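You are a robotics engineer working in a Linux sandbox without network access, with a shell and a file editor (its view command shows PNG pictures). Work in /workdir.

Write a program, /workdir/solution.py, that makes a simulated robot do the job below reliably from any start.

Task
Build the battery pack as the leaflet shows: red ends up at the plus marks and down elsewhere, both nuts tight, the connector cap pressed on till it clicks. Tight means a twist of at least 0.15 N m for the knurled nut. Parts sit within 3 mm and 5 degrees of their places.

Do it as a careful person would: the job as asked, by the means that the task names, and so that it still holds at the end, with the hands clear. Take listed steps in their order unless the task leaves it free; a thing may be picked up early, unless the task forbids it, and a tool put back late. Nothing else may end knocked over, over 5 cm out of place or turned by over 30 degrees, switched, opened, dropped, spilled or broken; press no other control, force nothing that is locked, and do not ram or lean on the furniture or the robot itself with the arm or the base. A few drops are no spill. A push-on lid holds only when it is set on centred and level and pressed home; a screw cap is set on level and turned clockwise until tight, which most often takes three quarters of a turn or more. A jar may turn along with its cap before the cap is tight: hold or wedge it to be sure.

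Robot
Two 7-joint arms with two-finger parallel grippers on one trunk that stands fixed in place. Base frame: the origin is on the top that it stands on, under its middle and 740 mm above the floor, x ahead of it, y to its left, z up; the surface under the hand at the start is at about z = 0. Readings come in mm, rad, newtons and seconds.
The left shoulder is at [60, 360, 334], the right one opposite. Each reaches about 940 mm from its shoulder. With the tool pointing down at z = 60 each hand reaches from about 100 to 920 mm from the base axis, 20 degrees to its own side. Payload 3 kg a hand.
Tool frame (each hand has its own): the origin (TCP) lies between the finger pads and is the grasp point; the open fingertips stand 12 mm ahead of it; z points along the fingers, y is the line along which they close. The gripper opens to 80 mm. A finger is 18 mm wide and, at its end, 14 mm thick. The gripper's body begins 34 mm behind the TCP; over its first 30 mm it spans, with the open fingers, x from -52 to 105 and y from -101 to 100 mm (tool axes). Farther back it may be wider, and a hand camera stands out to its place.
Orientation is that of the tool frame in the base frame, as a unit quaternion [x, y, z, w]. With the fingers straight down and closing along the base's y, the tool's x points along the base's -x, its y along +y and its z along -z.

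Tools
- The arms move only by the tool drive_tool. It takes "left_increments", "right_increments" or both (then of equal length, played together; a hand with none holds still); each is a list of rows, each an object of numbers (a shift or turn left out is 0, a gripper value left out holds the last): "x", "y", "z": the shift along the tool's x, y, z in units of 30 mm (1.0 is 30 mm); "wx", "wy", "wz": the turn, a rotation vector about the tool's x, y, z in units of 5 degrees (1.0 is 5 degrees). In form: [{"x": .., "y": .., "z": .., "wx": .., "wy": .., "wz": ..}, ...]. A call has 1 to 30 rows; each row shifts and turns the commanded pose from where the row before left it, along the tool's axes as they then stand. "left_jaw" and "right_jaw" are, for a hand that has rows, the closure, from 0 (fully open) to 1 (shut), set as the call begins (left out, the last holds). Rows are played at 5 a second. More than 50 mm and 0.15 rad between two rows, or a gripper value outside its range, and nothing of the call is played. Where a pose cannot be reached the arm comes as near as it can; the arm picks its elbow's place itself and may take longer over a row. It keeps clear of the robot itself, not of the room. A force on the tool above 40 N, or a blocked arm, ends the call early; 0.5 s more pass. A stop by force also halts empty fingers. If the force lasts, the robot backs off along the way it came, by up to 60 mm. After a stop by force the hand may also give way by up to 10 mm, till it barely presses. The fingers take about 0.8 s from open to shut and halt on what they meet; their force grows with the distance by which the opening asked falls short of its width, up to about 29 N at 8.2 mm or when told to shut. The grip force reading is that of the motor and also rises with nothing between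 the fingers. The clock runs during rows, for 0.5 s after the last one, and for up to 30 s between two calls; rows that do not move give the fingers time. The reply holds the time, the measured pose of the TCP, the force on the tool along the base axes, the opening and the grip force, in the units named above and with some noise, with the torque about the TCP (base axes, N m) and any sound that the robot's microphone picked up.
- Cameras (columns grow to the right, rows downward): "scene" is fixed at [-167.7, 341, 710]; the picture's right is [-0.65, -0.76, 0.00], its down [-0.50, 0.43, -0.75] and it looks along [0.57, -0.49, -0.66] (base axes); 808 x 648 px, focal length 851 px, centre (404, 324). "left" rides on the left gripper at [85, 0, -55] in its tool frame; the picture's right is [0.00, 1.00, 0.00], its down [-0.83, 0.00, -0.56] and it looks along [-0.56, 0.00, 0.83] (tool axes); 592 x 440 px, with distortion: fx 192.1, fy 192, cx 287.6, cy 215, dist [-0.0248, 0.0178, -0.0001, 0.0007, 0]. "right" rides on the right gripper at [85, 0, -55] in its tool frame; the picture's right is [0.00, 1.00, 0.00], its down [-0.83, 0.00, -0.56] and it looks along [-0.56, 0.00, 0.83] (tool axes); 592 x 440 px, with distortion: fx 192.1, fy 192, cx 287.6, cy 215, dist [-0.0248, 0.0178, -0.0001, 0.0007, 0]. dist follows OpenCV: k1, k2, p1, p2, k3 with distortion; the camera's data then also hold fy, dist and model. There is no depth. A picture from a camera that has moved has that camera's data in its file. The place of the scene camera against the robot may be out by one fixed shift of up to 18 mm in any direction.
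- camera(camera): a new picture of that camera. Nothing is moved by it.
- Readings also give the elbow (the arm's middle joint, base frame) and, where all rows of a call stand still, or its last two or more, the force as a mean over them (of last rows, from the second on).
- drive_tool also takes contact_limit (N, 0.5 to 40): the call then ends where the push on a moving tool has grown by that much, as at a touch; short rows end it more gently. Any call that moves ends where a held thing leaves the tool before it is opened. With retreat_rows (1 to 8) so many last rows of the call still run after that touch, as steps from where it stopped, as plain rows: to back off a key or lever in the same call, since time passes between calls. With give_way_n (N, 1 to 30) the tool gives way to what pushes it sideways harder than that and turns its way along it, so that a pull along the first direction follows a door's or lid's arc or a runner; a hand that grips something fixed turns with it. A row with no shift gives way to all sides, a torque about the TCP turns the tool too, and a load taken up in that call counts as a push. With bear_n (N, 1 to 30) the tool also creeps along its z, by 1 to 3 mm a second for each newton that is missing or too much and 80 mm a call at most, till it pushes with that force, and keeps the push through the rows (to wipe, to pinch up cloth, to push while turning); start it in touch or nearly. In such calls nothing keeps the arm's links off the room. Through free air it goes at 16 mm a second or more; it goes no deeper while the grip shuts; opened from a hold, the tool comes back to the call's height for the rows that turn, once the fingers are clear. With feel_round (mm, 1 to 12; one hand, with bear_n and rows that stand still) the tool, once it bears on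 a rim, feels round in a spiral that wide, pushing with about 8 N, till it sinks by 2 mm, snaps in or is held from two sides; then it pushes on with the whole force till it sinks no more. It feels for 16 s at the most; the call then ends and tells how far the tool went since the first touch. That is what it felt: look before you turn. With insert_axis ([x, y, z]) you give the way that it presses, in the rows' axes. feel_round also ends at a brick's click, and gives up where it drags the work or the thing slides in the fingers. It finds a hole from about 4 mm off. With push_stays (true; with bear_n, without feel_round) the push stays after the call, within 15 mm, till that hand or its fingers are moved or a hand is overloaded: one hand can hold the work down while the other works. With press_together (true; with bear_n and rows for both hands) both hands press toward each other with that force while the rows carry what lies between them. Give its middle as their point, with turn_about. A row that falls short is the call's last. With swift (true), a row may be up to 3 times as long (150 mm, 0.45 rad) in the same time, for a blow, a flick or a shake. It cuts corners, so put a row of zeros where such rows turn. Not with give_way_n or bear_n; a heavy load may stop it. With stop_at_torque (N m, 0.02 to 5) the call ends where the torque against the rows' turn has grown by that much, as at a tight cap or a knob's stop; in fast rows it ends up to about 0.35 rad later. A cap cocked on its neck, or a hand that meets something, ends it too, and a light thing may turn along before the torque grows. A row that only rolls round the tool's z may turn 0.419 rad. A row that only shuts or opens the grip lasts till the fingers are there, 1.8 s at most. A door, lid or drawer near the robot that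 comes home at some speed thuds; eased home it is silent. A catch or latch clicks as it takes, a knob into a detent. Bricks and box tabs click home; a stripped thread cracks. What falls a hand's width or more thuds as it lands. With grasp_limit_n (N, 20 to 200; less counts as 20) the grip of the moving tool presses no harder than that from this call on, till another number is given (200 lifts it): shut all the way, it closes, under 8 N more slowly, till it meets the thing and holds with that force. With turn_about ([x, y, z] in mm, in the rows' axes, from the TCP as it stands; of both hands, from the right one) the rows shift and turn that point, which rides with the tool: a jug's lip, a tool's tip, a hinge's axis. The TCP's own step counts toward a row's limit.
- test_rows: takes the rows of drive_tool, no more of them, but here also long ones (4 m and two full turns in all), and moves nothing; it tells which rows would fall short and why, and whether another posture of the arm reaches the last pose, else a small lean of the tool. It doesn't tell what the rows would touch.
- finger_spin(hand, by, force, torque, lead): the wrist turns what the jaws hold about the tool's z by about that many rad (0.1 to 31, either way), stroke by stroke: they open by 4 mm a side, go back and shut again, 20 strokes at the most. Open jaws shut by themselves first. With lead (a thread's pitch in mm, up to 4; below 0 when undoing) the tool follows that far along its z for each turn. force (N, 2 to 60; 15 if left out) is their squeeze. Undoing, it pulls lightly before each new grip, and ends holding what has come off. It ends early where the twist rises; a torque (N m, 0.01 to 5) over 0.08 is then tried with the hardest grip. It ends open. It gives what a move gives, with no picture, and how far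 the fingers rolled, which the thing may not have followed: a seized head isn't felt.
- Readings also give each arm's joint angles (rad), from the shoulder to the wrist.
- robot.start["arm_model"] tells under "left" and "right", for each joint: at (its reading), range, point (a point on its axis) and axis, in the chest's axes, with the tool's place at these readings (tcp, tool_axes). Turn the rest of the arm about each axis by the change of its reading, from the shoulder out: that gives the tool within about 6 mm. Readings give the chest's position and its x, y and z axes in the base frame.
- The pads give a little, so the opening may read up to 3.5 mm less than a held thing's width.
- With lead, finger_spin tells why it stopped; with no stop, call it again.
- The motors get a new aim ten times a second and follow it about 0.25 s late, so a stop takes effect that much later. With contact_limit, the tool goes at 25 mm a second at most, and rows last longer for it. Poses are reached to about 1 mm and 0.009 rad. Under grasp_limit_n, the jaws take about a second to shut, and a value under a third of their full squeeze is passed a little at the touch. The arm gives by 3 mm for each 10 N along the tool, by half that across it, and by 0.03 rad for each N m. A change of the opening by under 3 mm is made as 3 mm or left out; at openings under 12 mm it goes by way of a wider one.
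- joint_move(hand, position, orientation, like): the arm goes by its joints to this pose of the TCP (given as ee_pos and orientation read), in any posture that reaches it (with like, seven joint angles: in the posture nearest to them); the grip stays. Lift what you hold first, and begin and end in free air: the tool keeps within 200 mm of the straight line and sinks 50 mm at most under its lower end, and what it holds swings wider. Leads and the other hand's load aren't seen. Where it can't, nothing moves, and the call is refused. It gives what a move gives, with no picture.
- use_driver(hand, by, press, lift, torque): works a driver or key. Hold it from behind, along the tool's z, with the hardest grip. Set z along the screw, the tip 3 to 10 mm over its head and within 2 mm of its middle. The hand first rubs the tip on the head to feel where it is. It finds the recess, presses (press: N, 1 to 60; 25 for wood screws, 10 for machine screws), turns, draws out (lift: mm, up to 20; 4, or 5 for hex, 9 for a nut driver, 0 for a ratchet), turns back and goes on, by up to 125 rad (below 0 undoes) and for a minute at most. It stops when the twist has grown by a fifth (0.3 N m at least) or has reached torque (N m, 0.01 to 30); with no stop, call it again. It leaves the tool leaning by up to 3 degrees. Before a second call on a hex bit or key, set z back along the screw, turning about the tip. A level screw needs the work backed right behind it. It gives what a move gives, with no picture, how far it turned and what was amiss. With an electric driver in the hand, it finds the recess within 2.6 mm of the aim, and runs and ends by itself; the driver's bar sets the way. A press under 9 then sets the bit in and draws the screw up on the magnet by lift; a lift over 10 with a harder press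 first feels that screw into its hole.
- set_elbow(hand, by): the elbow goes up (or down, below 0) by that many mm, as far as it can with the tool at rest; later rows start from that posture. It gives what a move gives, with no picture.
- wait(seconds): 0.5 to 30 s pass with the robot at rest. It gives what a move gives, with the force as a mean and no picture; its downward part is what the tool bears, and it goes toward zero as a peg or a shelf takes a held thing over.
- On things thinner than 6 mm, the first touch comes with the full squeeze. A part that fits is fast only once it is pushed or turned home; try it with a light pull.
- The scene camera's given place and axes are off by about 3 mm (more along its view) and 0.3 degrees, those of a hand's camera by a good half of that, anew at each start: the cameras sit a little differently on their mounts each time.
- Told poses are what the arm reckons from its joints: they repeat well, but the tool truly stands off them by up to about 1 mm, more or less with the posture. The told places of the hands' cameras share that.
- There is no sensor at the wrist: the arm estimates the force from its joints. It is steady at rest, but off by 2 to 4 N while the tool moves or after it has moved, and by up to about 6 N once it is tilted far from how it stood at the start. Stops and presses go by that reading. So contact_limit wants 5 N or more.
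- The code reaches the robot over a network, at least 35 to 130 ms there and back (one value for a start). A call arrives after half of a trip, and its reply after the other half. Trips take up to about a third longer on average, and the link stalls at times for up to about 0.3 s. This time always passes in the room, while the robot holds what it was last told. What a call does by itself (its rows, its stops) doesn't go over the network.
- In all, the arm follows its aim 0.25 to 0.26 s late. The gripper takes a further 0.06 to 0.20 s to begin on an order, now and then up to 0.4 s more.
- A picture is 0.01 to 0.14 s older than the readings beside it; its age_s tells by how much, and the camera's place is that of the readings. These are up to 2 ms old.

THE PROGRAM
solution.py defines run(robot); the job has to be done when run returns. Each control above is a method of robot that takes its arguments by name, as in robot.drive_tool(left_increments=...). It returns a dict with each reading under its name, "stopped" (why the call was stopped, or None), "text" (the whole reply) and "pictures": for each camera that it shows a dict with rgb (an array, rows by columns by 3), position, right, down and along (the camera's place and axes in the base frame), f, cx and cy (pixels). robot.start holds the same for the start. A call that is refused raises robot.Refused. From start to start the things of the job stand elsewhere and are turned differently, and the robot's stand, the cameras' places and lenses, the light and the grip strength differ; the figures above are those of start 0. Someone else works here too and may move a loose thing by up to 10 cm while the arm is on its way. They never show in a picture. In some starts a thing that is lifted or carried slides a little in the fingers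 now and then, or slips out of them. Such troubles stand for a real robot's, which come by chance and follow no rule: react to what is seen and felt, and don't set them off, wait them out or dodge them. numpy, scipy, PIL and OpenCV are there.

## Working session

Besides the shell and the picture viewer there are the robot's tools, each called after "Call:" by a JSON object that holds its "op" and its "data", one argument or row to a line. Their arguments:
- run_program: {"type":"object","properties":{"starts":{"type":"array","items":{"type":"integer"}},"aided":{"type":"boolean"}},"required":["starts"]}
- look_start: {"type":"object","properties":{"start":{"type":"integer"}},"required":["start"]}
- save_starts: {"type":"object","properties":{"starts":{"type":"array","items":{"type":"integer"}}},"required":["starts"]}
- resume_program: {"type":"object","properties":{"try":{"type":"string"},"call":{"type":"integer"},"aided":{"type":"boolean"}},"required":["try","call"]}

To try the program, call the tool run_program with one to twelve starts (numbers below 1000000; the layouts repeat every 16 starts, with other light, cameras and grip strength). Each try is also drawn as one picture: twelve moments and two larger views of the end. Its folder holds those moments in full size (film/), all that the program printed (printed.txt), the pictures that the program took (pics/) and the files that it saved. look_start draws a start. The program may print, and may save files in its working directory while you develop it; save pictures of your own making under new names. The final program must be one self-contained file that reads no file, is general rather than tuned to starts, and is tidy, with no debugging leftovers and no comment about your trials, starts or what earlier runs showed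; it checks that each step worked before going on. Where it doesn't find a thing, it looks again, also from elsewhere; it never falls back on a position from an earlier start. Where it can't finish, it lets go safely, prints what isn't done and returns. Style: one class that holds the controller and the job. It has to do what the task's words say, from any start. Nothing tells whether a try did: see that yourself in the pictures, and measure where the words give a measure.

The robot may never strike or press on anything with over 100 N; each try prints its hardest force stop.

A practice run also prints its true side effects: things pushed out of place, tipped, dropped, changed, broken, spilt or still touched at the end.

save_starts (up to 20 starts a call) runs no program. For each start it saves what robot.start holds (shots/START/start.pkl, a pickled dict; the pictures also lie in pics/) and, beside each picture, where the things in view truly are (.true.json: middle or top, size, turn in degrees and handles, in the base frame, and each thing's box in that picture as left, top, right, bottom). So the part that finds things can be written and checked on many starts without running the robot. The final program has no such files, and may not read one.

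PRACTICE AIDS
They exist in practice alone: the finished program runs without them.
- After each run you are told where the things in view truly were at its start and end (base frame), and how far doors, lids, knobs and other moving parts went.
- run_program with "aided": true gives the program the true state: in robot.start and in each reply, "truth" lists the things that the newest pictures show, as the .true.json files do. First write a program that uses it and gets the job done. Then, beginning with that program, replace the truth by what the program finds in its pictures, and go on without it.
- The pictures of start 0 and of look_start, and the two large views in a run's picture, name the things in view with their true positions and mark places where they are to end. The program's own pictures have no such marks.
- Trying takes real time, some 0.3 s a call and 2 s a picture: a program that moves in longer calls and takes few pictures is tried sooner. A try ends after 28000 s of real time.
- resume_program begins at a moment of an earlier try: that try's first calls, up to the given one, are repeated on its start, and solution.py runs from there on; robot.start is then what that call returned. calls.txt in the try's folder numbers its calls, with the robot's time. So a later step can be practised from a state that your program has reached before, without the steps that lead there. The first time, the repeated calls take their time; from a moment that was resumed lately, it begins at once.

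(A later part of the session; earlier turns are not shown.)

```bash
cd /workdir; cat src/d_planning.py
```

```text
# ---------------------------------------------------------------- the arms

def arm_model(start, hand):
    model = start['arm_model'][hand]
    chest = np.array(start['chest position'])
    low, high = np.array(model['range']).T
    return SimpleNamespace(at=np.array(model['at']), low=low, high=high, axes=np.array(model['axis']),
                           points=model['point'] + chest, side=-np.sign(model['axis'][0][2]),
                           tool=pose(model['tcp'] + chest, np.array(model['tool_axes']).T))


def forward(arm, joints):
    """For rows of joint angles: the tool's poses, and a point on and the direction of each joint's axis."""
    frame = np.tile(np.eye(4), (len(joints), 1, 1))
    points, axes = [], []
    for angles, axis, point in zip((joints - arm.at).T, arm.axes, arm.points):
        points.append(frame[:, :3, :3] @ point + frame[:, :3, 3])
        axes.append(frame[:, :3, :3] @ axis)
        step = np.tile(np.eye(4), (len(joints), 1, 1))
        step[:, :3, :3] = Rotation.from_rotvec(angles[:, None] * unit(axis)).as_matrix()
        step[:, :3, 3] = point - step[:, :3, :3] @ point
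        frame = frame @ step
    return frame @ arm.tool, np.stack(points, 1), np.stack(axes, 1)


def heading(tools):
    """How far the tool is turned about the vertical from DOWN, its lean aside."""
    return np.arctan2(-tools[..., 1, 0] - tools[..., 0, 1], tools[..., 1, 1] - tools[..., 0, 0])


def bearing(arm, tools):
    """The direction of the wrist as seen from the shoulder."""
    wrist = tools[..., :3, 3] - 200 * tools[..., :3, 2] - arm.points[0]
    return np.arctan2(wrist[..., 1], wrist[..., 0])


def wrapped(angle, middle=0):
    return (angle - middle + np.pi) % (2 * np.pi) + middle - np.pi


def inverse(arm, tools):
    """Joint angles for each pose with the elbow up, whether they reach it, and where elbow and wrist then are."""
    joints = np.tile([0, .2, 0, 2.2, 0, .8, 0], (len(tools), 1))
    joints[:, 0] = -arm.side * bearing(arm, tools)
    joints[:, 6] = wrapped(arm.side * (heading(tools) - bearing(arm, tools)), (arm.low[6] + arm.high[6]) / 2)
    low, high = arm.low + .08, arm.high - .08
    ease = np.tile([1, 1, .4, 1, 1, 1, 1], (len(tools), 1))
    for _ in range(18):
        reached, points, axes = forward(arm, joints)
        error = np.c_[(tools - reached)[:, :3, 3] / 300,
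                      Rotation.from_matrix(tools[:, :3, :3] @ reached[:, :3, :3].mT).as_rotvec()]
        rates = np.concatenate([np.cross(axes, reached[:, None, :3, 3] - points) / 300, axes], 2)
        weights = ease * np.where((joints <= low) | (joints >= high), .1, 1)
        rates *= weights[..., None]
        step = weights * (rates @ np.linalg.solve(rates.mT @ rates + 5e-4 * np.eye(6), error[..., None]))[..., 0]
        joints = np.clip(joints + step / np.maximum(1, 2 * np.abs(step).max(1, keepdims=True)), low, high)
    return joints, np.linalg.norm(error, axis=1) < .003, points[:, 3], points[:, 5]


# ---------------------------------------------------------------- room for the hand

MARGINS = (1, 3, 6, 11)
CRAMPED = np.array([np.inf, 4, 1.5, .5, 0])  # the cost of a pose by how many of the margins it keeps
WRIST_POINTS = np.array([(58, 0, -25), (-58, 0, -25), (0, 58, -25), (0, -58, -25), (0, 0, -65)])


def grid_index(points):
    index = np.clip(points[..., :2] - AREA[0] + .5, 0, AREA[1] - AREA[0] - 1).astype(int)
    return index[..., 0], index[..., 1]


def relief(mat, things, clutter):
    """Maps of the height of the floor and of what stands on it, the latter also grown by each of the margins."""
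    spots = ground(1)
    heights = np.zeros(spots.shape[:2], np.float32)
    np.maximum.at(heights, grid_index(clutter), clutter[:, 2] + np.where(clutter[:, 2] > 80, 80, 1))
    heights = cv2.dilate(heights, np.ones((3, 3)))
    floor = np.zeros_like(heights)
    for thing in (mat, thing_at('holders', mat.pose), *things):
        back = np.linalg.inv(thing.pose)
        for solid in SHAPES[thing.kind].solids:
            window = tuple(slice(i.min(), i.max() + 1) for i in grid_index(carry(thing.pose, solid.corners)))
            enter, leave = crossing(solid.planes, carry(back, spots[window] + 999 * UP), -back[:3, 2])
            layer = floor if thing is mat else heights
            layer[window] = np.maximum(layer[window], (999 - enter) * (enter < leave))
    rods = [(x, y, 4, BASE_TOP + 63.5) for x, y, _ in carry(mat.pose, np.c_[RODS, (0, 0)])]
    for x, y, radius, top in rods + [(*post, 999) for post in POSTS]:
        disc = cv2.circle(np.zeros_like(heights), (round(y - AREA[0, 1]), round(x - AREA[0, 0])), radius, top, -1)
        heights = np.maximum(heights, disc)
    grown = [cv2.dilate(heights, cv2.getStructuringElement(cv2.MORPH_ELLIPSE, (2 * m + 1,) * 2)) for m in MARGINS]
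    floor = cv2.dilate(floor, np.ones((3, 3))) + .7
    return SimpleNamespace(floor=floor, heights=heights, grown=[
        np.maximum(floor, (layer + .6 * (margin - 1)) * (layer > 0)) for layer, margin in zip(grown, MARGINS)])


def room(terrain, points):
    """For each set of points, how many of the margins it keeps."""
    index = grid_index(points)
    return sum((points[..., 2] > layer[index]).all(-1) for layer in terrain.grown)


def hand_points(tools, width, load=np.zeros((0, 3))):
    """Points on the hand and its load at each pose; those of the hand's body are set a little low, for safety."""
    points = np.vstack([HAND_POINTS, finger_points(width, -1), finger_points(width, 1), load])
    points = points @ tools[:, :3, :3].mT + tools[:, None, :3, 3]
    points[:, :len(HAND_POINTS), 2] -= 2.5
    return points


def effort(arm, terrain, tools, width):
    """How cramped the hand and how strained the arm would be at each pose; infinite where it can't be."""
    cost = CRAMPED[room(terrain, hand_points(tools, width))]
    free = np.isfinite(cost)
    if free.any():
        joints, reached, elbow, wrist = inverse(arm, tools[free])
        to_limit = np.minimum(joints - arm.low, arm.high - joints)
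        to_mast = np.linalg.norm(np.linspace(elbow, wrist, 6)[..., :2], axis=-1).min(0)
        strain = 6 * np.maximum(0, .4 - to_limit).sum(1) + .5 * np.abs(joints[:, 2]) + np.maximum(0, 170 - to_mast) / 15
        cost[free] += np.where(reached, strain + CRAMPED[room(terrain, wrist[:, None] + WRIST_POINTS)], np.inf)
    return cost


def cheapest(costs, count=None):
    order = np.argsort(costs)[:count]
    return order[np.isfinite(costs[order])]


# ---------------------------------------------------------------- paths

def between(start, end, turning, count):
    """Poses from after the start to the end, turning about the vertical by the given angle on the way."""
    ends = Rotation.from_matrix([start[:3, :3], turn('z', -np.degrees(turning)) @ end[:3, :3]])
    lean = (ends[0].inv() * ends[1]).as_rotvec()
    return [pose(start[:3, 3] + share * (end - start)[:3, 3],
                 turn('z', share * np.degrees(turning)) @ (ends[0] * Rotation.from_rotvec(share * lean)).as_matrix())
            for share in np.arange(1, count + 1) / count]


def subdivided(path, shift, angle):
    """The path with more poses put in, so that no step shifts or turns by more than is given."""
    poses = [path[0]]
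    for start, end in zip(path, path[1:]):
        turned = Rotation.from_matrix(start[:3, :3].T @ end[:3, :3]).magnitude()
        count = int(max(np.linalg.norm((end - start)[:3, 3]) / shift, turned / angle) + .999)
        poses += between(start, end, 0, count)
    return poses


def rows_along(path):
    """The increments of drive_tool that lead from the path's first pose through the others."""
    rows = []
    for start, end in zip(path, path[1:]):
        step = np.linalg.inv(start) @ end
        values = np.r_[step[:3, 3] / 30, Rotation.from_matrix(step[:3, :3]).as_rotvec(degrees=True) / 5]
        rows.append(dict(zip(('x', 'y', 'z', 'wx', 'wy', 'wz'), values.tolist())))
    return rows


def routes(arm, terrain, start, roll, end, width, load, hub):
    """Paths that rise, cross over everything and sink to the end: straight, then by way of the hub.

    The wrist's roll at the start tells which way round the hand has to turn.
    """
    end_roll = inverse(arm, end[None])[0][0, 6]
    turning = wrapped(heading(end) - heading(start),
                      arm.side * (end_roll - roll) + bearing(arm, end) - bearing(arm, start))
    midway = pose(hub, turn('z', np.degrees(heading(start) + turning / 2)) @ DOWN)
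    for stops, turns in (([start, end], [1]), ([start, midway, end], [.5, .5]),
                         ([start, pose(hub, start[:3, :3]), pose(hub, end[:3, :3]), end], [0, 1, 0])):
        for clear in (122, 160):
            def raised(tool):
                return shifted(tool, UP * max(0, clear - hand_points(tool[None], width, load)[0, :, 2].min()))
            path = [raised(start)]
            for first, second, share in zip(stops, stops[1:], turns):
                count = 1 + int(abs(share * turning))
                path += map(raised, between(raised(first), raised(second), share * turning, count))
            if room(terrain, hand_points(np.array(subdivided(path, 20, .15)), width, load)).min() >= 2:
                yield [*path, end]
                break


def viewpoints(point, distances, tilts):
    """Poses of the tool that point at a point from all round, and the yaw and the distance of each."""
    table = lattice(range(-180, 180, 15), tilts, distances)
    axes = turn('zy', table[:, :2]) @ DOWN
    return (np.array([pose(point - distance * a[:, 2], a) for a, distance in zip(axes, table[:, 2])]),
            table[:, 0], table[:, 2])


# ---------------------------------------------------------------- grips

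def holding(along, travel, tilts=(0,), aslant=(0,), short=0, drop=0):
    """How a kind of part is handled.

    along, aslant: how far up its axis the TCP goes to fit it and to turn it.
    travel: how far it sinks after it meets the pack. tilts: of the tool, at which it can be fitted.
    short: by how many degrees a turn may fall short. drop: how far over its seat it is let go.
    """
    return SimpleNamespace(along=along, travel=travel, tilts=tilts, aslant=aslant, short=short, drop=drop)


HOLDS = {'cell': holding(34.5, 10, aslant=(26, 14, 2), drop=11),
         'sleeve': holding(16.5, 63, aslant=(12,), short=8),
         'collar': holding(3.5, 34),
         'bridge': holding(11.5, 5, tilts=(0, -15, 15), short=25),
         'cover': holding(3, 14),
         'nut': holding(7, 4, short=15, drop=4.5),
         'cap': holding(7.5, 7, tilts=(30, 35, 40, 45), short=15)}
SPINS = {'bridge': range(0, 360, 90), 'collar': (0, 180), 'cover': (0, 180), 'cap': (0, 180)}
GAPE, RELEASE = 12, 7  # how much wider than a part the jaws open to take it and to let it go
HOVER = 22
FINGERTIPS = lattice((-9, 9), (0,), (12,))


def spins_of(kind):
    return SPINS.get(kind, range(0, 360, 15))


def lifted(local, up, bottom):
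    """The tool's pose in a part's frame, moved along up until the fingertips are clear of the level bottom."""
    return shifted(local, up * max(0, bottom + 1.3 - (carry(local, FINGERTIPS) @ up).min()))


def hover_over(tool):
    """The pose from which the tool comes down to a grip: as nearly over it as keeps the part between the fingers."""
    return shifted(tool, HOVER * unit(UP - tool[2, 1] * tool[:3, 1]))


def grip_frames(part, goal, purpose):
    """Frames within the part whose z is to point up next: in the goal's stance, or as it stands for a shift."""
    for flip in (0, 180) if part.kind == 'sleeve' and purpose != 'shift' else (180 * (goal[2, 2] < 0),):
        axes = turn('x', flip)
        up = part.pose[2, :3] @ axes
        if part.kind in ROUND:
            axes = axes @ turn('z', np.degrees(np.arctan2(up[1], up[0])))
            up = part.pose[2, :3] @ axes
        if purpose == 'shift':
            axes = axes @ swing(UP, np.sign(up) * (np.abs(up) == np.abs(up).max()))
        yield pose(axes=axes)


def grip_points(part, purpose, corners, across, over):
    """Where in its grip frame the TCP may go on a part, and a cost for each."""
    hold, length = HOLDS[part.kind], np.ptp(corners @ across)
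    if purpose == 'turn' and part.kind != 'bridge':
        return [(height * (-1 if over else 1) * UP, rank) for rank, height in enumerate(hold.aslant)]
    height = hold.along if purpose == 'fit' or part.kind == 'bridge' else max(0, corners[:, 2].max() - 6)
    offsets = (0,) if length < 50 else (0, -18, 18) if purpose == 'fit' else np.linspace(-1, 1, 5) * (length / 2 - 11)
    return [(height * UP + offset * across, abs(offset) / 15) for offset in offsets]


def grips(part, goal, purpose):
    """Ways to take a part, to 'fit' it, to 'turn' it toward its goal's stance or to 'shift' it as it stands.

    Each has the tool's pose, the part's pose in the tool, the part's own directions that are up when it is let go
    and once it has settled, the width between the jaws, their opening beforehand and a cost.
    """
    kind, hold, fitting = part.kind, HOLDS[part.kind], purpose == 'fit'
    found = []
    for frame in grip_frames(part, goal, purpose):
        placed = part.pose @ frame
        up_now = placed[2, :3]
        corners = carry(np.linalg.inv(frame), SHAPES[kind].corners)
        by_knob = kind == 'bridge' and frame[2, 2] > .5
        gripped = SHAPES[kind].solids[1].corners if by_knob else corners
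        over = purpose == 'turn' and up_now[2] < -.5  # it takes two turns
        spins = spins_of(kind) if fitting or (abs(frame[2, 2]) > .5 and kind != 'cap') else range(0, 360, 90)
        askew = len(spins) == 4 and (purpose == 'shift' or (by_knob and not fitting))
        for spin, tilt, short in product(spins, hold.tilts if fitting else range(-150, 151, 5),
                                         {0, hold.short * (purpose == 'turn')}):
            axes = turn('zy', (spin, tilt)) @ DOWN
            across, closing = turn('z', spin).T[:2]
            stance = across * np.sign(tilt) if over else UP
            up = Rotation.from_rotvec(short * np.sign(tilt) * closing, degrees=True).apply(stance)
            slants = np.degrees(np.arccos(np.clip(-axes[:, 2] @ np.c_[up_now, up], -1, 1)))
            width = np.ptp(gripped @ closing)
            if slants.max() > 63 or abs(closing @ up_now) > (.2 if kind in ROUND else .5) or width > 66:
                continue
            for (point, cost), skew in product(grip_points(part, purpose, corners, across, over),
                                               range(-40, 41, 8) if askew and tilt % 15 == 0 else (0,)):
                local = pose(point, axes)
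                if by_knob:
                    local = lifted(local, UP, SHAPES[kind].solids[0].high)
                elif not (fitting and kind == 'cover' and placed[2, 3] > MAT_TOP + 7):  # on its stand
                    for direction in (up_now, up):
                        local = lifted(local, direction, (corners @ direction).min())
                span = np.ptp(gripped @ turn('z', skew) @ closing)
                cost += (slants ** 2).sum() / 1500 + (abs(skew) + short) / 8 + 5 * abs(closing @ up_now)
                found += [SimpleNamespace(kind=kind, tool=placed @ pose(axes=turn('z', skew)) @ local, width=width,
                                          held=np.linalg.inv(frame @ local), up=frame[:3, :3] @ up,
                                          stance=frame[:3, :3] @ stance, opening=round(span + gape),
                                          cost=cost + 2.5 * (gape < GAPE))
                          for gape in (GAPE, GAPE / 2) if span + gape <= 80]
    return found


def settled(grip, place):
    """A part that has been let go at a place, once it has tipped over its lowest corner and come to rest."""
    pivot = min(carry(place, SHAPES[grip.kind].corners), key=lambda corner: corner[2])
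    return thing_at(grip.kind, pose(pivot, swing(place[:3, :3] @ grip.stance, UP)) @ shifted(place, -pivot))


def ranked_grips(arm, terrain, options):
    """The grips that the arm can take with their costs, the best first."""
    costs = np.array([grip.cost for grip in options])
    openings = np.array([grip.opening for grip in options])
    for opening in set(openings):
        tools = np.array([grip.tool for grip in options])[openings == opening]
        costs[openings == opening] += effort(arm, terrain, tools, opening)
    return [(costs[index], options[index]) for index in cheapest(costs)]


def seats(kind, goal):
    """The poses that count as the goal, as high over it as the part is let go."""
    flips = (0, 180) if kind == 'sleeve' else (0,)
    return np.array([shifted(goal, HOLDS[kind].drop * UP) @ pose(axes=turn('zx', (spin, flip)))
                     for spin in spins_of(kind) for flip in flips])


def resting_places(terrain, part, up):
    """Poses on level, roomy ground for a part with one of its axes up, and a cost for each."""
    def distance_from(mask):
        return cv2.distanceTransform((~mask).astype(np.uint8), cv2.DIST_L2, 3)

    on_mat = terrain.floor > MAT_TOP
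    spots = ground(20).reshape(-1, 3)
    spots[:, 2] = MAT_TOP * on_mat[grid_index(spots)]
    places = np.array([standing(part.kind, up, yaw, np.zeros(3)) for yaw in range(0, 360, 15)])
    places = np.repeat(places[None], len(spots), 0)
    places[..., :3, 3] += spots[:, None]
    places = places.reshape(-1, 4, 4)
    corners = SHAPES[part.kind].corners
    outline = lattice(*np.linspace(corners.min(0), corners.max(0), 3).T)
    under = grid_index(outline @ places[:, :3, :3].mT + places[:, None, :3, 3])
    middle = grid_index(places[:, :3, 3])
    to_mat, to_table = distance_from(on_mat), distance_from(~on_mat)
    to_things = distance_from(terrain.heights > 0)[under].min(1)
    moved = np.linalg.norm((places - part.pose)[:, :2, 3], axis=1)
    costs = (np.maximum(0, 115 - distance_from(terrain.heights > 48)[middle]) / 20
             + np.maximum(0, 40 - to_things) / 8 + moved / 150 + to_mat[middle] / 40
             + np.maximum(0, 240 - places[:, 0, 3]) / 20)
    level = (to_table[under].min(1) > 8) | (to_mat[under].min(1) > 28)
    best = cheapest(np.where(level & (to_things > 12) & (moved > 15) & (to_mat[middle] < 110), costs, np.inf), 900)
    return places[best], costs[best]


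def ranked_targets(arm, terrain, grip, places, costs):
    """The places at which the arm can let go of a part that it holds by the grip, with their costs, the best first."""
    tools = places @ np.linalg.inv(grip.held)
    turning = np.abs(wrapped(heading(tools) - heading(grip.tool)))
    costs = costs + turning / 3 + effort(arm, terrain, tools, grip.width + RELEASE)
    return [(costs[index], places[index]) for index in cheapest(costs)]
```

```bash
cd /workdir; sed -n 1,340p src/e_job.py
```

```text
# ---------------------------------------------------------------- the job

HANDS = ('left', 'right')
READY = [.7, -.3, 0, 2.25, 0, 1.2, -.7]  # joint angles of either arm, high over the mat
AWAY = [.2, -.6, -1.3, 2.2, -.6, 1.1, 0]  # and out at its own side
MIDWAY = np.mean([READY, AWAY], axis=0).tolist()
NUT_TORQUE = .25
MOST_MOVES, MOST_SETBACKS = 100, 16


def leaflet_steps(plus):
    """The leaflet's steps, each a list of places in the base's frame; those of one step are filled in any order."""
    def places(kind, spots, height):
        return [SimpleNamespace(kind=kind, pose=pose((*spot, height)), filled=False, fast=kind not in ('nut', 'cap'))
                for spot in spots]

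    cells = places('cell', WELLS, 11.5)
    for cell, red_up in zip(cells, np.repeat(plus, 2)):
        cell.pose[:3, :3] = turn('x', 0 if red_up else 180)
    return [cells[:4], cells[4:], places('sleeve', RODS, 15), places('collar', [(0, 0)], 39.5),
            places('bridge', POCKETS, 52), places('cover', [(0, 0)], 52.5), places('nut', RODS, 62.5),
            places('cap', [PLUG], -1.5)]


class PackBuilder:
    """Drives one arm at a time, with the other out of the way. A setback is raised as a RuntimeError."""

    def __init__(self, robot):
        self.robot = robot
        self.reply = robot.start
        self.arms = {hand: arm_model(robot.start, hand) for hand in HANDS}
        self.mounts = {hand: pose() for hand in HANDS}
        self.base_seen_by = {}
        self.hand = None
        self.aim = None
        self.held = None
        self.snaps = 0
        self.base = self.leaflet = None
        self.steps = []
        self.parts = []
        self.clutter = np.zeros((0, 3))

    # ------------------------------------------------------------ moving

    def reading(self, name):
        return self.reply[f'{self.hand}_{name}']

    def tool(self):
        return pose(self.reading('ee_pos'), Rotation.from_quat(self.reading('orientation')).as_matrix())

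    def play(self, rows, **options):
        self.reply = self.robot.drive_tool(**{f'{self.hand}_increments': rows}, **options)
        self.snaps += 'snap' in self.reply['text']
        if self.held and self.reading('width') < self.held.width - 5:
            kind, self.held, self.aim = self.held.kind, None, self.tool()
            raise RuntimeError(f'the {kind} has slipped out of the fingers')

    def drive(self, path, step=45, contact=None):
        """Moves through the poses. With a contact limit it tells whether it has touched something on the way."""
        poses = subdivided([self.aim, *path], step, .14)
        rows = rows_along([*poses, poses[-1]])
        for first in range(0, len(rows), 30):
            self.play(rows[first:first + 30], **({'contact_limit': contact} if contact else {}))
            self.aim = poses[min(first + 30, len(poses) - 1)]
            if self.reply['stopped'] or np.linalg.norm((self.tool() - self.aim)[:3, 3]) > 7:
                self.aim = self.tool()
                if contact:
                    return True
                raise RuntimeError(f'the {self.hand} arm fell short: {self.reply["stopped"]}')
        return False

    def sink(self, target):
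        """Goes gently down to the target, among the things."""
        if self.drive([target], step=5, contact=12):
            raise RuntimeError(f'the {self.hand} hand has met something on its way down')

    def settle(self, target, tolerance=.3):
        """Works off what the tool stands beside the target."""
        for _ in range(5):
            error = np.r_[(target - self.tool())[:3, 3],
                          Rotation.from_matrix(target[:3, :3] @ self.tool()[:3, :3].T).as_rotvec()]
            if np.linalg.norm(error * [1, 1, .5, 50, 50, 50]) < 1.3 * tolerance:
                break
            self.drive([nudged(self.aim, .8 * error)])

    def set_jaws(self, width):
        self.play([{'x': 0.}], **{f'{self.hand}_jaw': float(np.clip(1 - width / 80, 0, 1))})

    def can_drive(self, path):
        try:
            rows = rows_along([self.aim, *path])
            return 'fall short' not in self.robot.test_rows(**{f'{self.hand}_increments': rows})['text']
        except self.robot.Refused:
            return False

    def paths(self, terrain, target, width, held=None, start=None):
        arm = self.arms[self.hand]
        roll = self.reading('joint angles')[6] if start is None else inverse(arm, start[None])[0][0, 6]
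        load = carry(held.held, SHAPES[held.kind].corners) if held else np.zeros((0, 3))
        return routes(arm, terrain, self.aim if start is None else start, roll, target, width, load,
                      self.base.pose[:3, 3] * [0, 1, 0] + (380, 0, 230))

    def travel(self, terrain, target):
        """Goes to the target over everything, if a way there is found."""
        path = next(filter(self.can_drive, self.paths(terrain, target, self.reading('width'), self.held)), None)
        if path:
            self.drive(path)
        return bool(path)

    def assume(self, *postures):
        """Takes the arm by its joints through the postures."""
        for joints in postures:
            target = forward(self.arms[self.hand], np.array([joints]))[0][0]
            self.reply = self.robot.joint_move(hand=self.hand, position=target[:3, 3].tolist(), like=joints,
                                               orientation=Rotation.from_matrix(target[:3, :3]).as_quat().tolist())
            self.aim = self.tool()

    def withdraw(self):
        """Takes the hand up from the work and back into the ready posture."""
        if not self.travel(self.terrain(), forward(self.arms[self.hand], np.array([READY]))[0][0]):
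            raised = shifted(self.aim, UP * max(0, 300 - self.aim[2, 3]))
            upright = pose(raised[:3, 3], turn('z', np.degrees(heading(raised))) @ DOWN)
            way = next(filter(self.can_drive, ([raised], [upright], [shifted(upright, (80, 0, 0))])), None)
            if not way:
                self.reply = self.robot.set_elbow(hand=self.hand, by=-120)
            self.drive(way or [raised])
        self.assume(READY)

    def take_up(self, hand):
        """Makes a hand the working one. Each arm reckons the base's place a little differently."""
        if hand != self.hand:
            self.withdraw()
            self.assume(MIDWAY, AWAY)
            before, self.hand = self.base_seen_by[self.hand], hand
            self.base.pose = self.base_seen_by.get(hand, before) @ np.linalg.inv(before) @ self.base.pose
            self.assume(MIDWAY, READY)

    # ------------------------------------------------------------ what stands where

    def step_due(self):
        """The open places of the first step that has any."""
        return next(filter(None, ([place for place in step if not place.filled] for step in self.steps)), [])

    def open_places(self):
        return [place for step in self.steps for place in step if not place.filled]

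    def place_for(self, part):
        return next(place for place in self.open_places() if place.kind == part.kind)

    def goal(self, place):
        return self.base.pose @ place.pose

    def pack(self, before=None):
        """The base with what is on it, or with all that will be on it when the last part of a kind is due."""
        places = [place for step in self.steps for place in step]
        due = max([i for i, place in enumerate(places) if place.kind == before and not place.filled], default=0)
        return [self.base] + [thing_at(place.kind, self.goal(place))
                              for i, place in enumerate(places) if place.filled or i < due]

    def things(self, but=None):
        return [self.leaflet, *self.pack(), *(part for part in self.parts if part is not but)]

    def terrain(self, things=None):
        return relief(mat_under(self.base), things or self.things(), self.clutter)

    def terrain_when_due(self, part):
        order = [step[0].kind for step in self.steps]
        later = [p for p in self.parts if order.index(p.kind) > order.index(part.kind)]
        return self.terrain([self.leaflet, *self.pack(part.kind), *later])

    # ------------------------------------------------------------ looking

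    def picture(self):
        picture = self.robot.camera(camera=self.hand)['pictures'][self.hand]
        return make_view(picture, self.hand, self.mounts[self.hand], self.tool(), self.reading('width'),
                         self.reply['time'])

    def look(self, point, yaw, distances, tilts, but=None):
        """Pictures of a point, from as near and with the hand turned as nearly to the yaw as can be: one or none."""
        terrain = self.terrain()
        tools, yaws, reaches = viewpoints(point, distances, tilts)
        costs = reaches / 40 + np.abs(wrapped(np.radians(yaws - yaw))) * 3
        costs += effort(self.arms[self.hand], terrain, tools, self.reading('width'))
        costs[room(terrain, hand_points(tools, self.reading('width'))) < len(MARGINS)] = np.inf
        if but:
            eyes = tools[:, :3] @ (85, 0, -55, 1)
            costs += [0 if cost == np.inf or in_sight(eye, point[None], self.things(but))[0] else 4
                      for eye, cost in zip(eyes, costs)]
        for index in cheapest(costs, 6):
            if self.travel(terrain, tools[index]):
                return [self.picture()]
        return []

    def look_at_base(self, views):
        """Adds views of the empty base from several sides to the hand's views, and calibrates its camera on them."""
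        views = [view for view in views if view.hand == self.hand]
        for yaw in (0, -55, -110, 110, 55):
            views += self.look(self.base.pose[:3, 3], yaw, (100, 130), (0,))
        mount = calibrate(self.base, views)
        if agreement(self.base, views[-3:], ())[0] < .3:
            raise RuntimeError('the base is not where it was taken to be')
        self.mounts[self.hand] = self.mounts[self.hand] @ mount
        self.base_seen_by[self.hand] = self.base.pose
        return views

    def begin(self):
        """Finds the base and the leaflet from high up, calibrates both cameras and reads the marks on the base."""
        overviews = []
        for self.hand, side in zip(HANDS, (1, -1)):
            self.aim = self.tool()
            self.drive([shifted(self.aim, UP * max(0, 340 - self.aim[2, 3])),
                        pose((370, 260 * side - 50, 330), turn('y', 25) @ DOWN)])
            overviews.append(self.picture())
            if side > 0:
                self.assume(MIDWAY, AWAY)
        for y in (-40, 100, -180):
            self.drive([pose((370, y, 330), self.aim[:3, :3])])
            overviews.append(self.picture())
            self.base = find_base(overviews)
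            self.leaflet = self.base and find_leaflet(overviews, self.base)
            if self.leaflet:
                break
        else:
            raise RuntimeError('the mat with the base and the leaflet are not in sight')
        views = self.look_at_base(overviews)
        self.take_up(HANDS[0])
        views += self.look_at_base(overviews)
        for yaw in (20, -20, 180):
            plus = plus_columns(self.base, views)
            if plus is not None:
                break
            views += self.look(self.base.pose[:3, 3], yaw, (90,), (-15,))
        else:
            raise RuntimeError('the marks on the base cannot be read')
        self.steps = leaflet_steps(plus)
        return [view for view in views if view.hand == self.hand]

    def missing(self):
        return {kind: sum(place.kind == kind for place in self.open_places())
                - sum(part.kind == kind for part in self.parts) for kind in KINDS}

    def survey(self, views=(), wide=False):
        """Looks over the whole mat and round it, keeps the parts that are still in place and finds the others."""
        views = list(views)
        self.set_jaws(80)
        sides = (-330, -165, 0, 165, 330) if wide else (-250, -85, 85, 250)
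        for row, x in enumerate((-140, 0, 130) if wide else (-100, 70)):
            for y in sides[::(-1) ** row]:
                views += self.look(self.base.pose[:3, 3] * [1, 1, 0] + (x, y, 0), 0, (185, 230), (20,))
        self.find_base_again(views)
        self.leaflet = find_leaflet(views, self.base) or self.leaflet
        mat = mat_under(self.base)
        self.parts = [part for part in self.parts if self.still_there(part, best_views(views, part.pose[:3, 3], 4))]
        old = list(self.parts)
        for margin in (110, 110, 320 if wide else 180):
            if any(self.missing().values()):
                self.parts += find_parts(views, mat, self.leaflet, self.pack() + self.parts, self.missing(), margin)
        self.clutter = find_clutter(views, mat, self.leaflet, self.pack() + self.parts)
        for part in [part for part in self.parts if not any(part is kept for kept in old)]:
            part.views = best_views(views, part.pose[:3, 3], 3)
            if part.kind in ('nut', 'cap') or not part.resting or abs(part.pose[2, 2]) < .9 or score(part) < .35:
                self.inspect(part)

    def find_base_again(self, views):
        """Follows the base if it has been moved."""
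        others = self.pack()[1:]
        if score(refit(self.base, views, RESTING, others)) < .2:
            self.base = find_base(views) or self.base
        self.base = refit(self.base, best_views(views, self.base.pose[:3, 3], 6), RESTING, self.pack()[1:])

    def still_there(self, part, views):
        seen = fit(part, views, RESTING if part.resting else TUMBLED, self.things(part))
        return score(seen) > .3 and np.linalg.norm((seen.pose - part.pose)[:3, 3]) < 2.5

    def inspect(self, part):
        """Looks closely from several sides at how a part lies; it is forgotten if it isn't there."""
        middle, others = part.pose[:3, 3], self.things(part)
        level = np.argmin(np.abs(part.pose[2, :3]) + [0, .5, .2])
        yaw = np.degrees(np.arctan2(part.pose[1, level], part.pose[0, level]))
        views = []
        for aside in (0, 180, 90, -90):
            views += self.look(middle, yaw + aside, (60, 90, 125), (-15, 0) if part.kind == 'cap' else (-15, 0, 20),
                               but=part)
            if aside:
                seen = identify(part.kind, middle, views + part.views, mat_under(self.base), others)
                turned = cap_turned_to_opening(seen, views, others) if part.kind == 'cap' else seen.pose
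                if score(seen) > .3 and turned is not None:
                    break
        part.unclear = turned is None
        part.pose, part.resting = seen.pose if part.unclear else turned, seen.resting
        part.views, part.checked = views or part.views, False
        if score(seen) <= .3:
            self.forget(part)

    def forget(self, part):
        self.parts = [other for other in self.parts if other is not part]

    def find_all(self):
        """Surveys the work until every part that is still to be fitted is found, if need be with the other hand."""
        for attempt in range(3):
            if not any(self.missing().values()):
                return
            if attempt == 2:
                self.take_up(HANDS[self.hand == HANDS[0]])
            self.survey(self.search_pack(.33) if attempt else (), wide=attempt > 0)

    # ------------------------------------------------------------ planning

    def plans(self, hand, terrain, part, place, purpose):
        """Grips with the pose at which the part is then let go, and their costs, the better grips first."""
        arm, goal, spots = self.arms[hand], self.goal(place), {}
        later = None if purpose == 'fit' else self.terrain_when_due(part)
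        for grip_cost, grip in ranked_grips(arm, terrain, grips(part, goal, purpose))[:30]:
            if purpose == 'fit':
                targets = ranked_targets(arm, terrain, grip, seats(part.kind, goal), 0)[:2]
            else:
                key = tuple(grip.up.round(2))
                spots[key] = spots.get(key) or resting_places(terrain, part, grip.up)
                targets = ranked_targets(arm, terrain, grip, *spots[key])[:60:6]
                targets = islice((t for t in targets if self.leads_on(settled(grip, t[1]), place, later)), 2)
            for cost, target in targets:
                yield grip_cost + cost, grip, target

    def leads_on(self, part, place, terrain):
        """Whether a part that lies so can be fitted, or else turned further."""
        goal = self.goal(place)
        upright = part.pose[2, 2] * goal[2, 2] > .9 or (part.kind == 'sleeve' and part.pose[2, 2] < -.9)
        if upright:
            return any(next(self.plans(hand, terrain, part, place, 'fit'), (np.inf,))[0] < 7 for hand in HANDS)
        return self.ease_of(grips(part, goal, 'turn'), terrain) < 10

    def ease_of(self, options, terrain):
        """The cost of the best of the grips for either arm."""
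        return min((cost for arm in self.arms.values() for cost, _ in ranked_grips(arm, terrain, options)),
                   default=np.inf)

    def try_to(self, purpose, part, place):
        """Carries a part to its place or to a better spot by the best plan that the arms can follow, if any."""
```

```bash
cd /workdir; sed -n 341,700p src/e_job.py; cat dev/wrap.py dev/build.sh
```

```text
        terrain = self.terrain(self.things(part))
        choices = []
        for hand in HANDS:
            plans = self.plans(hand, terrain, part, place, purpose)
            first = next(plans, None)
            if first:
                choices.append((first[0] + 2 * (hand != self.hand), hand, chain([first], islice(plans, 14))))
        for _, hand, plans in sorted(choices):
            self.take_up(hand)
            for _, grip, target in plans:
                path = self.whole_way(terrain, part, grip, target, purpose == 'fit')
                if path:
                    taken = self.pick(part, grip, path)
                    if taken and purpose == 'fit':
                        self.fit_in(place, target)
                    elif taken:
                        self.put_down(target)
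                    return True
        return False

    def whole_way(self, terrain, part, grip, target, fitting):
        """The path to over the part, if the arm can also take it from there and bring it to the target."""
        release = target @ np.linalg.inv(grip.held)
        rise = HOLDS[part.kind].travel + 8 if fitting else HOVER
        for path in self.paths(self.terrain(), hover_over(grip.tool), max(grip.opening, self.reading('width'))):
            if self.can_drive([*path, grip.tool]):
                onward = self.paths(terrain, shifted(release, rise * UP), grip.width, grip, start=grip.tool)
                if any(self.can_drive([*path, grip.tool, *rest, release]) for rest in onward):
                    return path
        return None

    def clear_the_way(self):
        """Moves the parts that could no longer be taken once the pack has grown. Tells whether it has moved one."""
        for part in self.parts:
            if not part.checked:
                place = self.place_for(part)
                part.checked = (not inside(self.base, part.pose[:3, 3] * [1, 1, 0] + 30 * UP, 10) and self.ease_of(
                    grips(part, self.goal(place), 'shift'), self.terrain_when_due(part)) < 5)
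                if not part.checked and part.moves < 2 and self.try_to('shift', part, place):
                    return True
        return False

    def work_on(self, step):
        """Fits one part of the step, or else brings one nearer to being fitted."""
        def amiss(part, place):
            return -abs(part.pose[2, 2]) if part.kind == 'sleeve' else -part.pose[2, 2] * place.pose[2, 2]

        pairs = sorted(((part, place) for place in step for part in self.parts if part.kind == place.kind),
                       key=lambda pair: round(amiss(*pair)))
        for purpose, least, most in (('fit', -1, -.85), ('turn', -.95, .5), ('shift', -1, .5), ('turn', .5, 1),
                                     ('shift', .5, 1)):
            for part, place in pairs:
                if (least - .01 <= amiss(part, place) <= most + .01 and (purpose == 'shift' or not part.unclear)
                        and self.try_to(purpose, part, place)):
                    return
        for part, _ in pairs[:1]:
            for other in sorted(self.parts, key=lambda p: np.linalg.norm((p.pose - part.pose)[:3, 3]))[1:4]:
                if other.moves < 1 and self.try_to('shift', other, self.place_for(other)):
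                    return
        self.parts = [part for part in self.parts if part.kind != step[0].kind]
        raise RuntimeError(f'no {step[0].kind} can be reached')

    # ------------------------------------------------------------ handling

    def pick(self, part, grip, path):
        """Takes a part after a last look. Tells whether it has; if it lies otherwise than planned for, it hasn't."""
        if not part.resting and self.reply['time'] > part.views[0].time + 150:  # what leans may creep
            self.inspect(part)
            return False
        self.drive(path[:-1])
        self.set_jaws(grip.opening)
        views = [self.picture()]
        for other in self.parts:
            if vanished(views[0], other, self.things(other)):
                raise RuntimeError(f'a {other.kind} is no longer where it was')
        self.sink(path[-1])
        views.append(self.picture())
        seen = (refit(part, views, RESTING, self.things(part)) if part.resting
                else refit(part, views + part.views, TUMBLED, self.things(part)))
        if score(seen) < .25:
            raise RuntimeError(f'the {part.kind} is no longer where it was')
        found = shifted(seen.pose, max(0, -clearance(seen, mat_under(self.base))) * UP)
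        tool, part.pose = found @ np.linalg.inv(part.pose) @ grip.tool, found
        if apart(tool, grip.tool) > 5:
            return False
        self.drive([hover_over(tool)])
        self.settle(hover_over(tool), .4)
        self.drive([shifted(self.aim, (tool - hover_over(tool))[:3, 3])], step=5, contact=8)
        if self.tool()[2, 3] > tool[2, 3] + 3:
            raise RuntimeError(f'the fingers have met something on the way down to the {part.kind}')
        self.set_jaws(0)
        self.forget(part)
        if not grip.width - 4 < self.reading('width') < grip.opening - 3:
            self.set_jaws(grip.opening)
            raise RuntimeError(f'the fingers have missed the {part.kind}')
        self.held = grip
        grip.held = shifted(np.eye(4), (np.linalg.inv(self.tool()) @ tool)[:3, 3] * [0, 0, 1]) @ grip.held
        grip.width, grip.moves = min(grip.width, self.reading('width') + 1), part.moves + 1
        self.drive([shifted(self.aim, 20 * UP)], step=10)
        return True

    def bring(self, target):
        """Carries the held part to high over a target and takes a view of it there."""
        release = target @ np.linalg.inv(self.held.held)
        path = next(filter(self.can_drive, self.paths(self.terrain(), shifted(release, UP * HOVER), self.held.width,
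                                                      self.held)), None)
        if not path:
            raise RuntimeError(f'no way is found for the {self.held.kind}')
        self.drive(path[:-1])
        return self.look_at_load()

    def look_at_load(self):
        """A view of the held part, by which its pose in the tool is corrected."""
        view, tool = self.picture(), self.tool()
        load = in_fingers(thing_at(self.held.kind, tool @ self.held.held), view, tool, self.pack())
        self.held.held = np.linalg.inv(tool) @ load.pose
        return view

    def let_go(self):
        """Opens the fingers a little and lifts them off."""
        width, self.held = self.reading('width'), None
        self.set_jaws(width + RELEASE + 1)
        self.drive([hover_over(self.aim)], step=12)

    def put_down(self, target):
        """Sets the held part down and looks at how it has come to rest."""
        grip = self.held
        self.bring(target)
        over = shifted(target @ np.linalg.inv(grip.held), 10 * UP)
        self.sink(over)
        self.settle(over, .6)
        self.drive([shifted(self.aim, -16 * UP)], step=2, contact=5)
        self.let_go()
        expected = settled(grip, target)
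        views = [self.picture()]
        part = refit(expected, views, RESTING, self.things())
        part.views, part.moves = views, grip.moves
        self.parts.append(part)
        if part.kind == 'cap' or score(part) < .4 or apart(part.pose, expected.pose) > 8:
            self.inspect(part)

    def fit_in(self, place, target):
        """Lowers the held part into its place, makes it fast and checks that it is there."""
        hold, seat = HOLDS[place.kind], np.linalg.inv(self.base.pose) @ target
        snaps = self.snaps
        view, high = self.bring(target), self.aim
        for _ in range(3):
            load = thing_at(place.kind, self.tool() @ self.held.held)
            base = fit(self.base, [view], spread((1, 1, .01), (.02, .02, .5)), [*self.pack()[1:], load])
            release = (base if score(base) > .3 else self.base).pose @ seat @ np.linalg.inv(self.held.held)
            over = shifted(release, (hold.travel + 6) * UP)
            self.sink(over)
            self.settle(over)
            if self.lower(release, hold):
                break
            self.drive([shifted(self.aim, (high - self.aim)[2, 3] * UP)], step=15)
            view = self.look_at_load()
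        else:
            raise RuntimeError(f'the {place.kind} does not go into its place')
        if place.kind == 'cap':
            self.press_home(place, snaps)
        if place.kind == 'nut':
            self.tighten(place)
        else:
            self.let_go()
        self.confirm(place)

    def lower(self, release, hold):
        """Lowers the held part, feeling for the way in where it meets a rim. Tells whether it has gone in."""
        def gap():
            return (self.tool() - release)[2, 3]

        for felt in range(3):
            self.drive([shifted(self.aim, -(gap() + 4 * (self.held.kind != 'cell')) * UP)], step=4, contact=6)
            if gap() < (3 if felt else min(3, hold.travel / 3)):
                return True
            if felt < 2:
                self.play([{'x': 0.}], bear_n=6, feel_round=4, insert_axis=(-self.tool()[2, :3]).tolist())
                self.aim = self.tool()
        return False

    def press_home(self, place, snaps):
        """Pushes the cap down, harder and harder, until it has clicked."""
        start = self.aim
        for _ in range(14):
            if self.reading('ft_force')[2] > (12 if self.snaps > snaps else 28):
                break
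            self.drive([shifted(self.aim, -1.5 * UP)], contact=20)
        place.fast = self.snaps > snaps
        self.drive([start])
        if not place.fast:
            raise RuntimeError('the cap has not clicked')

    def tighten(self, place):
        """Spins the nut down until it is tight, and lifts the fingers off."""
        self.held = None
        for _ in range(5):
            self.reply = self.robot.finger_spin(hand=self.hand, by=31, lead=.8, torque=NUT_TORQUE)
            if self.reply['stopped']:
                break
        place.fast, self.aim = 'torque asked' in str(self.reply['stopped']), self.tool()
        self.drive([hover_over(self.aim)], step=12)
        if not place.fast:
            raise RuntimeError('the nut has not become tight')

    def confirm(self, place):
        """Counts a place as filled once the part that has just been fitted is seen in it."""
        expected, views = thing_at(place.kind, self.goal(place)), [self.picture()]
        for yaw in (0, 90, None):
            seen = fit(expected, views, spread((1, 1, .02), (.02, .02, .02)), self.pack())
            place.filled = score(seen) > .3 and seen.colour > .55 and apart(seen.pose, expected.pose) < 2
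            if place.filled:
                return
            if yaw is not None:
                views += self.look(expected.pose[:3, 3], yaw, (70, 100), (0, -15))
        raise RuntimeError(f'the {place.kind} is not seen in its place')

    def search_pack(self, least):
        """Looks on the pack for a part that is due but missing, with the least score to go by. Gives the views."""
        views, step = [], self.step_due()
        if step and self.missing()[step[0].kind]:
            self.set_jaws(80)
            for yaw in (0, 90, -90, 180):
                views += self.look(np.mean([self.goal(place)[:3, 3] for place in step], axis=0), yaw, (90, 120), (0,))
            self.find_base_again(views)
            for place in step:
                if self.missing()[place.kind]:
                    self.examine(place, views, least)
        return views

    def examine(self, place, views, least):
        """Finds out whether a lost part has ended up in a place, or loose on top of it."""
        expected = thing_at(place.kind, self.goal(place))
        seen = near_place(expected, views, self.things())
        flipped = fit(thing_at(seen.kind, seen.pose @ pose(axes=turn('x', 180))), views, RESTING, self.things())
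        if score(seen) < least or seen.colour < .55:
            return
        if seen.kind == 'cell' and score(flipped) > score(seen):
            seen = flipped
        if place.fast and apart(seen.pose, expected.pose) < 2.8:
            place.filled = True
        elif seen.kind == 'nut' and np.linalg.norm((seen.pose - expected.pose)[:2, 3]) < 2.5:
            self.tighten_again(place, shifted(expected.pose, (seen.pose - expected.pose)[2, 3] * UP))
        else:
            seen.resting, seen.views = False, views
            self.parts.append(seen)

    def tighten_again(self, place, at):
        """Goes back to a nut that sits on its rod and tightens it."""
        terrain = self.terrain()
        for _, grip in ranked_grips(self.arms[self.hand], terrain, grips(thing_at('nut', at), at, 'fit'))[:8]:
            if self.travel(terrain, hover_over(grip.tool)):
                self.set_jaws(grip.opening)
                self.settle(hover_over(grip.tool))
                self.drive([shifted(self.aim, -HOVER * UP)], step=5, contact=8)
                self.tighten(place)
                return self.confirm(place)

    def set_aside(self):
        """Lifts what the hand still holds and puts it down on free ground."""
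        self.drive([shifted(self.aim, max(0, 175 - self.aim[2, 3]) * UP)], step=15)
        grip, terrain = self.held, self.terrain()
        grip.tool = self.tool()
        places = resting_places(terrain, thing_at(grip.kind, grip.tool @ grip.held), grip.up)
        for _, target in ranked_targets(self.arms[self.hand], terrain, grip, *places)[:60:6]:
            release = target @ np.linalg.inv(grip.held)
            if any(self.can_drive([*path, release])
                   for path in self.paths(terrain, shifted(release, HOVER * UP), grip.width, grip)):
                return self.put_down(target)
        raise RuntimeError(f'there is no room to put the {grip.kind} down')

    # ------------------------------------------------------------ the whole job

    def recover(self):
        """Frees the hand after a setback and takes stock again, of the pack first."""
        self.aim = self.tool()
        if self.held:
            self.set_aside()
        self.withdraw()
        self.survey(self.search_pack(.45))

    def advance(self, upset):
        """Does the next piece of the job."""
        fresh = not self.steps
        if fresh:
            self.survey(self.begin())
        elif upset:
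            self.recover()
        if self.step_due():
            if fresh or upset or self.missing()[self.step_due()[0].kind]:
                self.find_all()
            if not self.clear_the_way():
                self.work_on(self.step_due())

    def finish(self):
        """Lets go of what may still be held, as low as it can, and takes the hand clear."""
        try:
            self.aim = self.tool()
            if self.held:
                self.drive([shifted(self.aim, -self.aim[2, 3] * UP)], step=4, contact=6)
                self.let_go()
            if self.steps:
                self.withdraw()
        except (RuntimeError, self.robot.Refused) as setback:
            print('Setback:', setback)
        left = [place.kind for place in self.open_places()] if self.steps else list(KINDS)
        print('Not fitted: ' + ', '.join(left) if left else 'The pack is built.')

    def build(self):
        setbacks, upset = 0, False
        for _ in range(MOST_MOVES):
            try:
                self.advance(upset)
                upset = False
            except (RuntimeError, self.robot.Refused) as setback:
                print('Setback:', setback)
                setbacks, upset = setbacks + 1, True
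            if setbacks > MOST_SETBACKS or (self.steps and not self.open_places()):
                break
        self.finish()


def run(robot):
    PackBuilder(robot).build()


# ================================================================ DEV WRAPPER
import sys, os, pickle, time, traceback, functools
np.set_printoptions(precision=1, suppress=True, linewidth=220)
RESUME = None
DROPS = 0
class _Spy:
    def __init__(s, r): s._r = r; s.n = 0; s.t = 0; s.truth = []; s.quiet = 0
    def __getattr__(s, k):
        a = getattr(s._r, k)
        if k not in ('drive_tool', 'camera', 'test_rows', 'joint_move', 'finger_spin', 'wait', 'set_elbow'): return a
        def f(**kw):
            s.n += 1
            try: r = a(**kw)
            except Exception as e:
                print('      !! refused', k, str(e)[:200]); raise
            s.t = r.get('time', s.t)
            if r.get('truth'): s.truth = r['truth']
            t = [l for l in r['text'].split('\n') if l and not l.startswith(('time', 'left_', 'right_', 'chest', 'head pan')) and 'joints allow' not in l and not l.startswith('stops so far')]
            if k == 'test_rows':
                if 'fall short' in r['text']: print('      test:', ' | '.join(t)[:170])
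            elif k != 'camera' and (t or 'contact_limit' in kw or 'bear_n' in kw):
                h = _B.hand; t = ' | '.join(t).split('; the commanded')[0].replace('the force on the tool changed by as much as was asked', 'touch')
                print('      %s%s' % (k[:6], '*' if 'bear_n' in kw else ''), np.array(r[h + '_ee_pos']), 'F', r[h + '_ft_force'], 'w', r[h + '_width'], t[:260])
            return r
        return f
def _tw(M): return np.r_[M[:3, 3], np.degrees(Rotation.from_matrix(M[:3, :3]).as_rotvec())]
def _d(A, B): return np.r_[(A - B)[:3, 3], np.degrees(Rotation.from_matrix(A[:3, :3] @ B[:3, :3].T).as_rotvec())]
def _hd(M): return '%s %d/%d' % (M[:3, 3], np.degrees(heading(M)), np.degrees(np.arcsin(np.clip(M[2, 0], -1, 1))))
def _err(t):
    c = [np.array(x['centre']) for x in _S.truth if x['name'].endswith(t.kind)]
    return ' true-est %s' % min((x - t.pose[:3, 3] for x in c), key=np.linalg.norm) if c else ''
def _desc(a):
    if isinstance(a, np.ndarray) and a.shape == (4, 4): return str(a[:3, 3])
    if hasattr(a, 'opening'): return 'grip(%s w%.0f o%d c%.1f)' % (_hd(a.tool), a.width, a.opening, a.cost)
    if hasattr(a, 'kind'): return '%s%s' % (a.kind, a.pose[:3, 3]) + ('' if hasattr(a, 'filled') else ' up%s' % a.pose[2, :3])
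    return str(a) if isinstance(a, (str, int, float)) else ''
_shots = []
def _overlay(v, t, label, others=(), size=240, pad=40):
    uv = project(v, carry(t.pose, SHAPES[t.kind].corners)); c = (uv.max(0) + uv.min(0)) / 2; s = size / ((uv.max(0) - uv.min(0)).max() + pad)
    M = np.array([[s, 0, size / 2 - s * c[0]], [0, s, size / 2 - s * c[1]]]); im = cv2.warpAffine(np.clip(v.image[:, :, ::-1], 0, 255).astype(np.uint8), M, (size, size), flags=cv2.INTER_CUBIC); im = (255 * (im / 255.) ** (1 / 1.3)).astype(np.uint8)
    P, D = visible_edges(v, t, others)
    if len(P):
        o, pl, _ = match_edges(v, P, D, 1.5)
        for u, k in zip(project(v, P), pl * np.exp(-(o / .9) ** 2)): cv2.circle(im, tuple(np.round((M @ np.r_[u, 1]) * 16).astype(int).tolist()), 16, (0, 255, 0) if k > .4 else (255, 0, 255), -1, cv2.LINE_AA, 4)
    cv2.putText(im, label, (3, 14), 0, .45, (255, 255, 255), 1, cv2.LINE_AA); os.makedirs('ov', exist_ok=True); cv2.imwrite('ov/%04d_%s.jpg' % (_S.n, label.split()[1]), im)
def _watch(name):
    f = globals()[name]
    def g(thing, views, freedom, others=(), *a, **k):
        r = f(thing, views, freedom, others, *a, **k); who = sys._getframe(1).f_code.co_name
        if who in ('pick', 'put_down', 'fit_in', 'confirm', 'find_base_again'):
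            print('    %s.%s %s e%.2f c%.2f s%.2f d%s%s' % (who, name, r.kind, r.edges, r.colour, score(r), _d(r.pose, thing.pose), _err(r)))
            if who != 'find_base_again' and (who != 'look_at_load' or freedom[2] < 1): _overlay(views[min(1, len(views) - 1)], r, '%d %s %.2f' % (_S.n, who, score(r)), others)
        return r
    globals()[name] = g
def _trace(name):
    f = getattr(PackBuilder, name)
    def g(s, *a, **k):
        if name == 'clear_the_way': _save(s)
        else: print('[%d %.0fs cpu%.0f %s] %s' % (_S.n, _S.t, time.process_time(), s.hand, name), *map(_desc, a))
        r = f(s, *a, **k)
        if name in ('survey', 'inspect'):
            for p in (s.parts if name == 'survey' else a[:1]): print('     ', _desc(p), 'rest' if p.resting else 'TUMBLED', 's%.2f' % score(p) if hasattr(p, 'edges') else '')
            if name == 'survey': print('      base', _tw(s.base.pose), 'missing', {k: v for k, v in s.missing().items() if v}, 'clutter', len(s.clutter))
        return r
    setattr(PackBuilder, name, g)
def _save(s):
    os.makedirs('st', exist_ok=True); d = {k: v for k, v in s.__dict__.items() if k not in ('robot', 'reply')}
    d['parts'] = [SimpleNamespace(**{**p.__dict__, 'views': [] if p.resting else p.views}) for p in s.parts]
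    pickle.dump(d, open('st/%04d.pkl' % _S.n, 'wb'))
_inf = in_fingers
def in_fingers(part, view, tool, others):
    r = _inf(part, view, tool, others); print('    held %s s%.2f d%s%s' % (r.kind, score(r), _d(r.pose, part.pose), _err(r))); _overlay(view, r, '%d held %.2f' % (_S.n, score(r)), others); return r
_pic = PackBuilder.picture
def _picture(s):
    v = _pic(s); os.makedirs('vw', exist_ok=True)
    pickle.dump(dict(hand=v.hand, pose=v.pose, dist=v.dist, focal=v.focal, centre=v.centre, tool=s.tool(), width=s.reading('width'), held=s.held, colours=cv2.imencode('.png', v.colours)[1], image=cv2.imencode('.jpg', np.clip(v.image, 0, 255).astype(np.uint8), [1, 97])[1], truth=_S.truth), open('vw/%04d.pkl' % _S.n, 'wb'))
    return v
PackBuilder.picture = _picture
_np = near_place
def near_place(e, views, others):
    r = _np(e, views, others); print('    near_place %s s%.2f e%.2f d%s%s' % (r.kind, score(r), r.edges, _d(r.pose, e.pose), _err(r))); _overlay(views[0], r, '%d near%d %.2f' % (_S.n, e.pose[0, 3] + e.pose[1, 3], score(r)), others); return r
near_place.__globals__['near_place'] = near_place
_bring = PackBuilder.bring; _count = {}; _rng = None
def _dropping(s, target):
    global _rng
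    v = _bring(s, target); k = s.held.kind
    if DROPS and sys._getframe(1).f_code.co_name == 'fit_in':
        _rng = _rng or np.random.default_rng(int(abs(s.base.pose[0, 3]) * 1000)); _count[k] = _count.get(k, 0) + 1
        if _count[k] in ((3, 8) if k == 'cell' else (1,)):
            by = _rng.normal(size=3) * [1, 1, 0] * _rng.choice([0, 4, 15]); print('DROP', k, by)
            s.drive([shifted(s.aim, by)]); g, s.held = s.held, None; s.set_jaws(min(80, g.width + 12)); s.held = g; s.set_jaws(0)
    return v
PackBuilder.bring = _dropping
def run(robot):
    global _S, _B
    out = sys.stdout; sys.stdout = open('log.txt', 'w', buffering=1)
    _S = _Spy(robot)
    for n in ('fit', 'refit'): _watch(n)
    for n in 'begin survey inspect take_up pick fit_in put_down recover set_aside confirm examine tighten press_home look_at_base clear_the_way withdraw'.split(): _trace(n)
    if RESUME:
        _B = PackBuilder.__new__(PackBuilder); _B.__dict__.update(pickle.load(open(RESUME, 'rb'))); _B.robot = _S; _S.n = int(RESUME[-8:-4]); _B.reply = _S.wait(seconds=.5)
    else: _B = PackBuilder(_S)
    try: _B.build()
    except Exception: traceback.print_exc(file=sys.stdout)
    sys.stdout.flush(); L = open('log.txt').read().split('\n')
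    print('t=%.0f' % _S.t, *[l[:110] for l in [l[9:70] for l in L if l.startswith('Setback')][:7] + [l for l in L if l.startswith(('Not fit', 'The pack', 'Traceback'))]], sep=' / ', file=out)
#!/bin/bash
# build.sh [final | RESUME-pickle]
cd /workdir; cat src/[a-e]_*.py > solution.py
if [ "$1" != final ]; then cat dev/wrap.py >> solution.py; [ -n "$1" ] && sed -i "s#^RESUME = None#RESUME = '$(realpath $1)'#" solution.py; fi
python -m py_compile solution.py && wc -l solution.py
```

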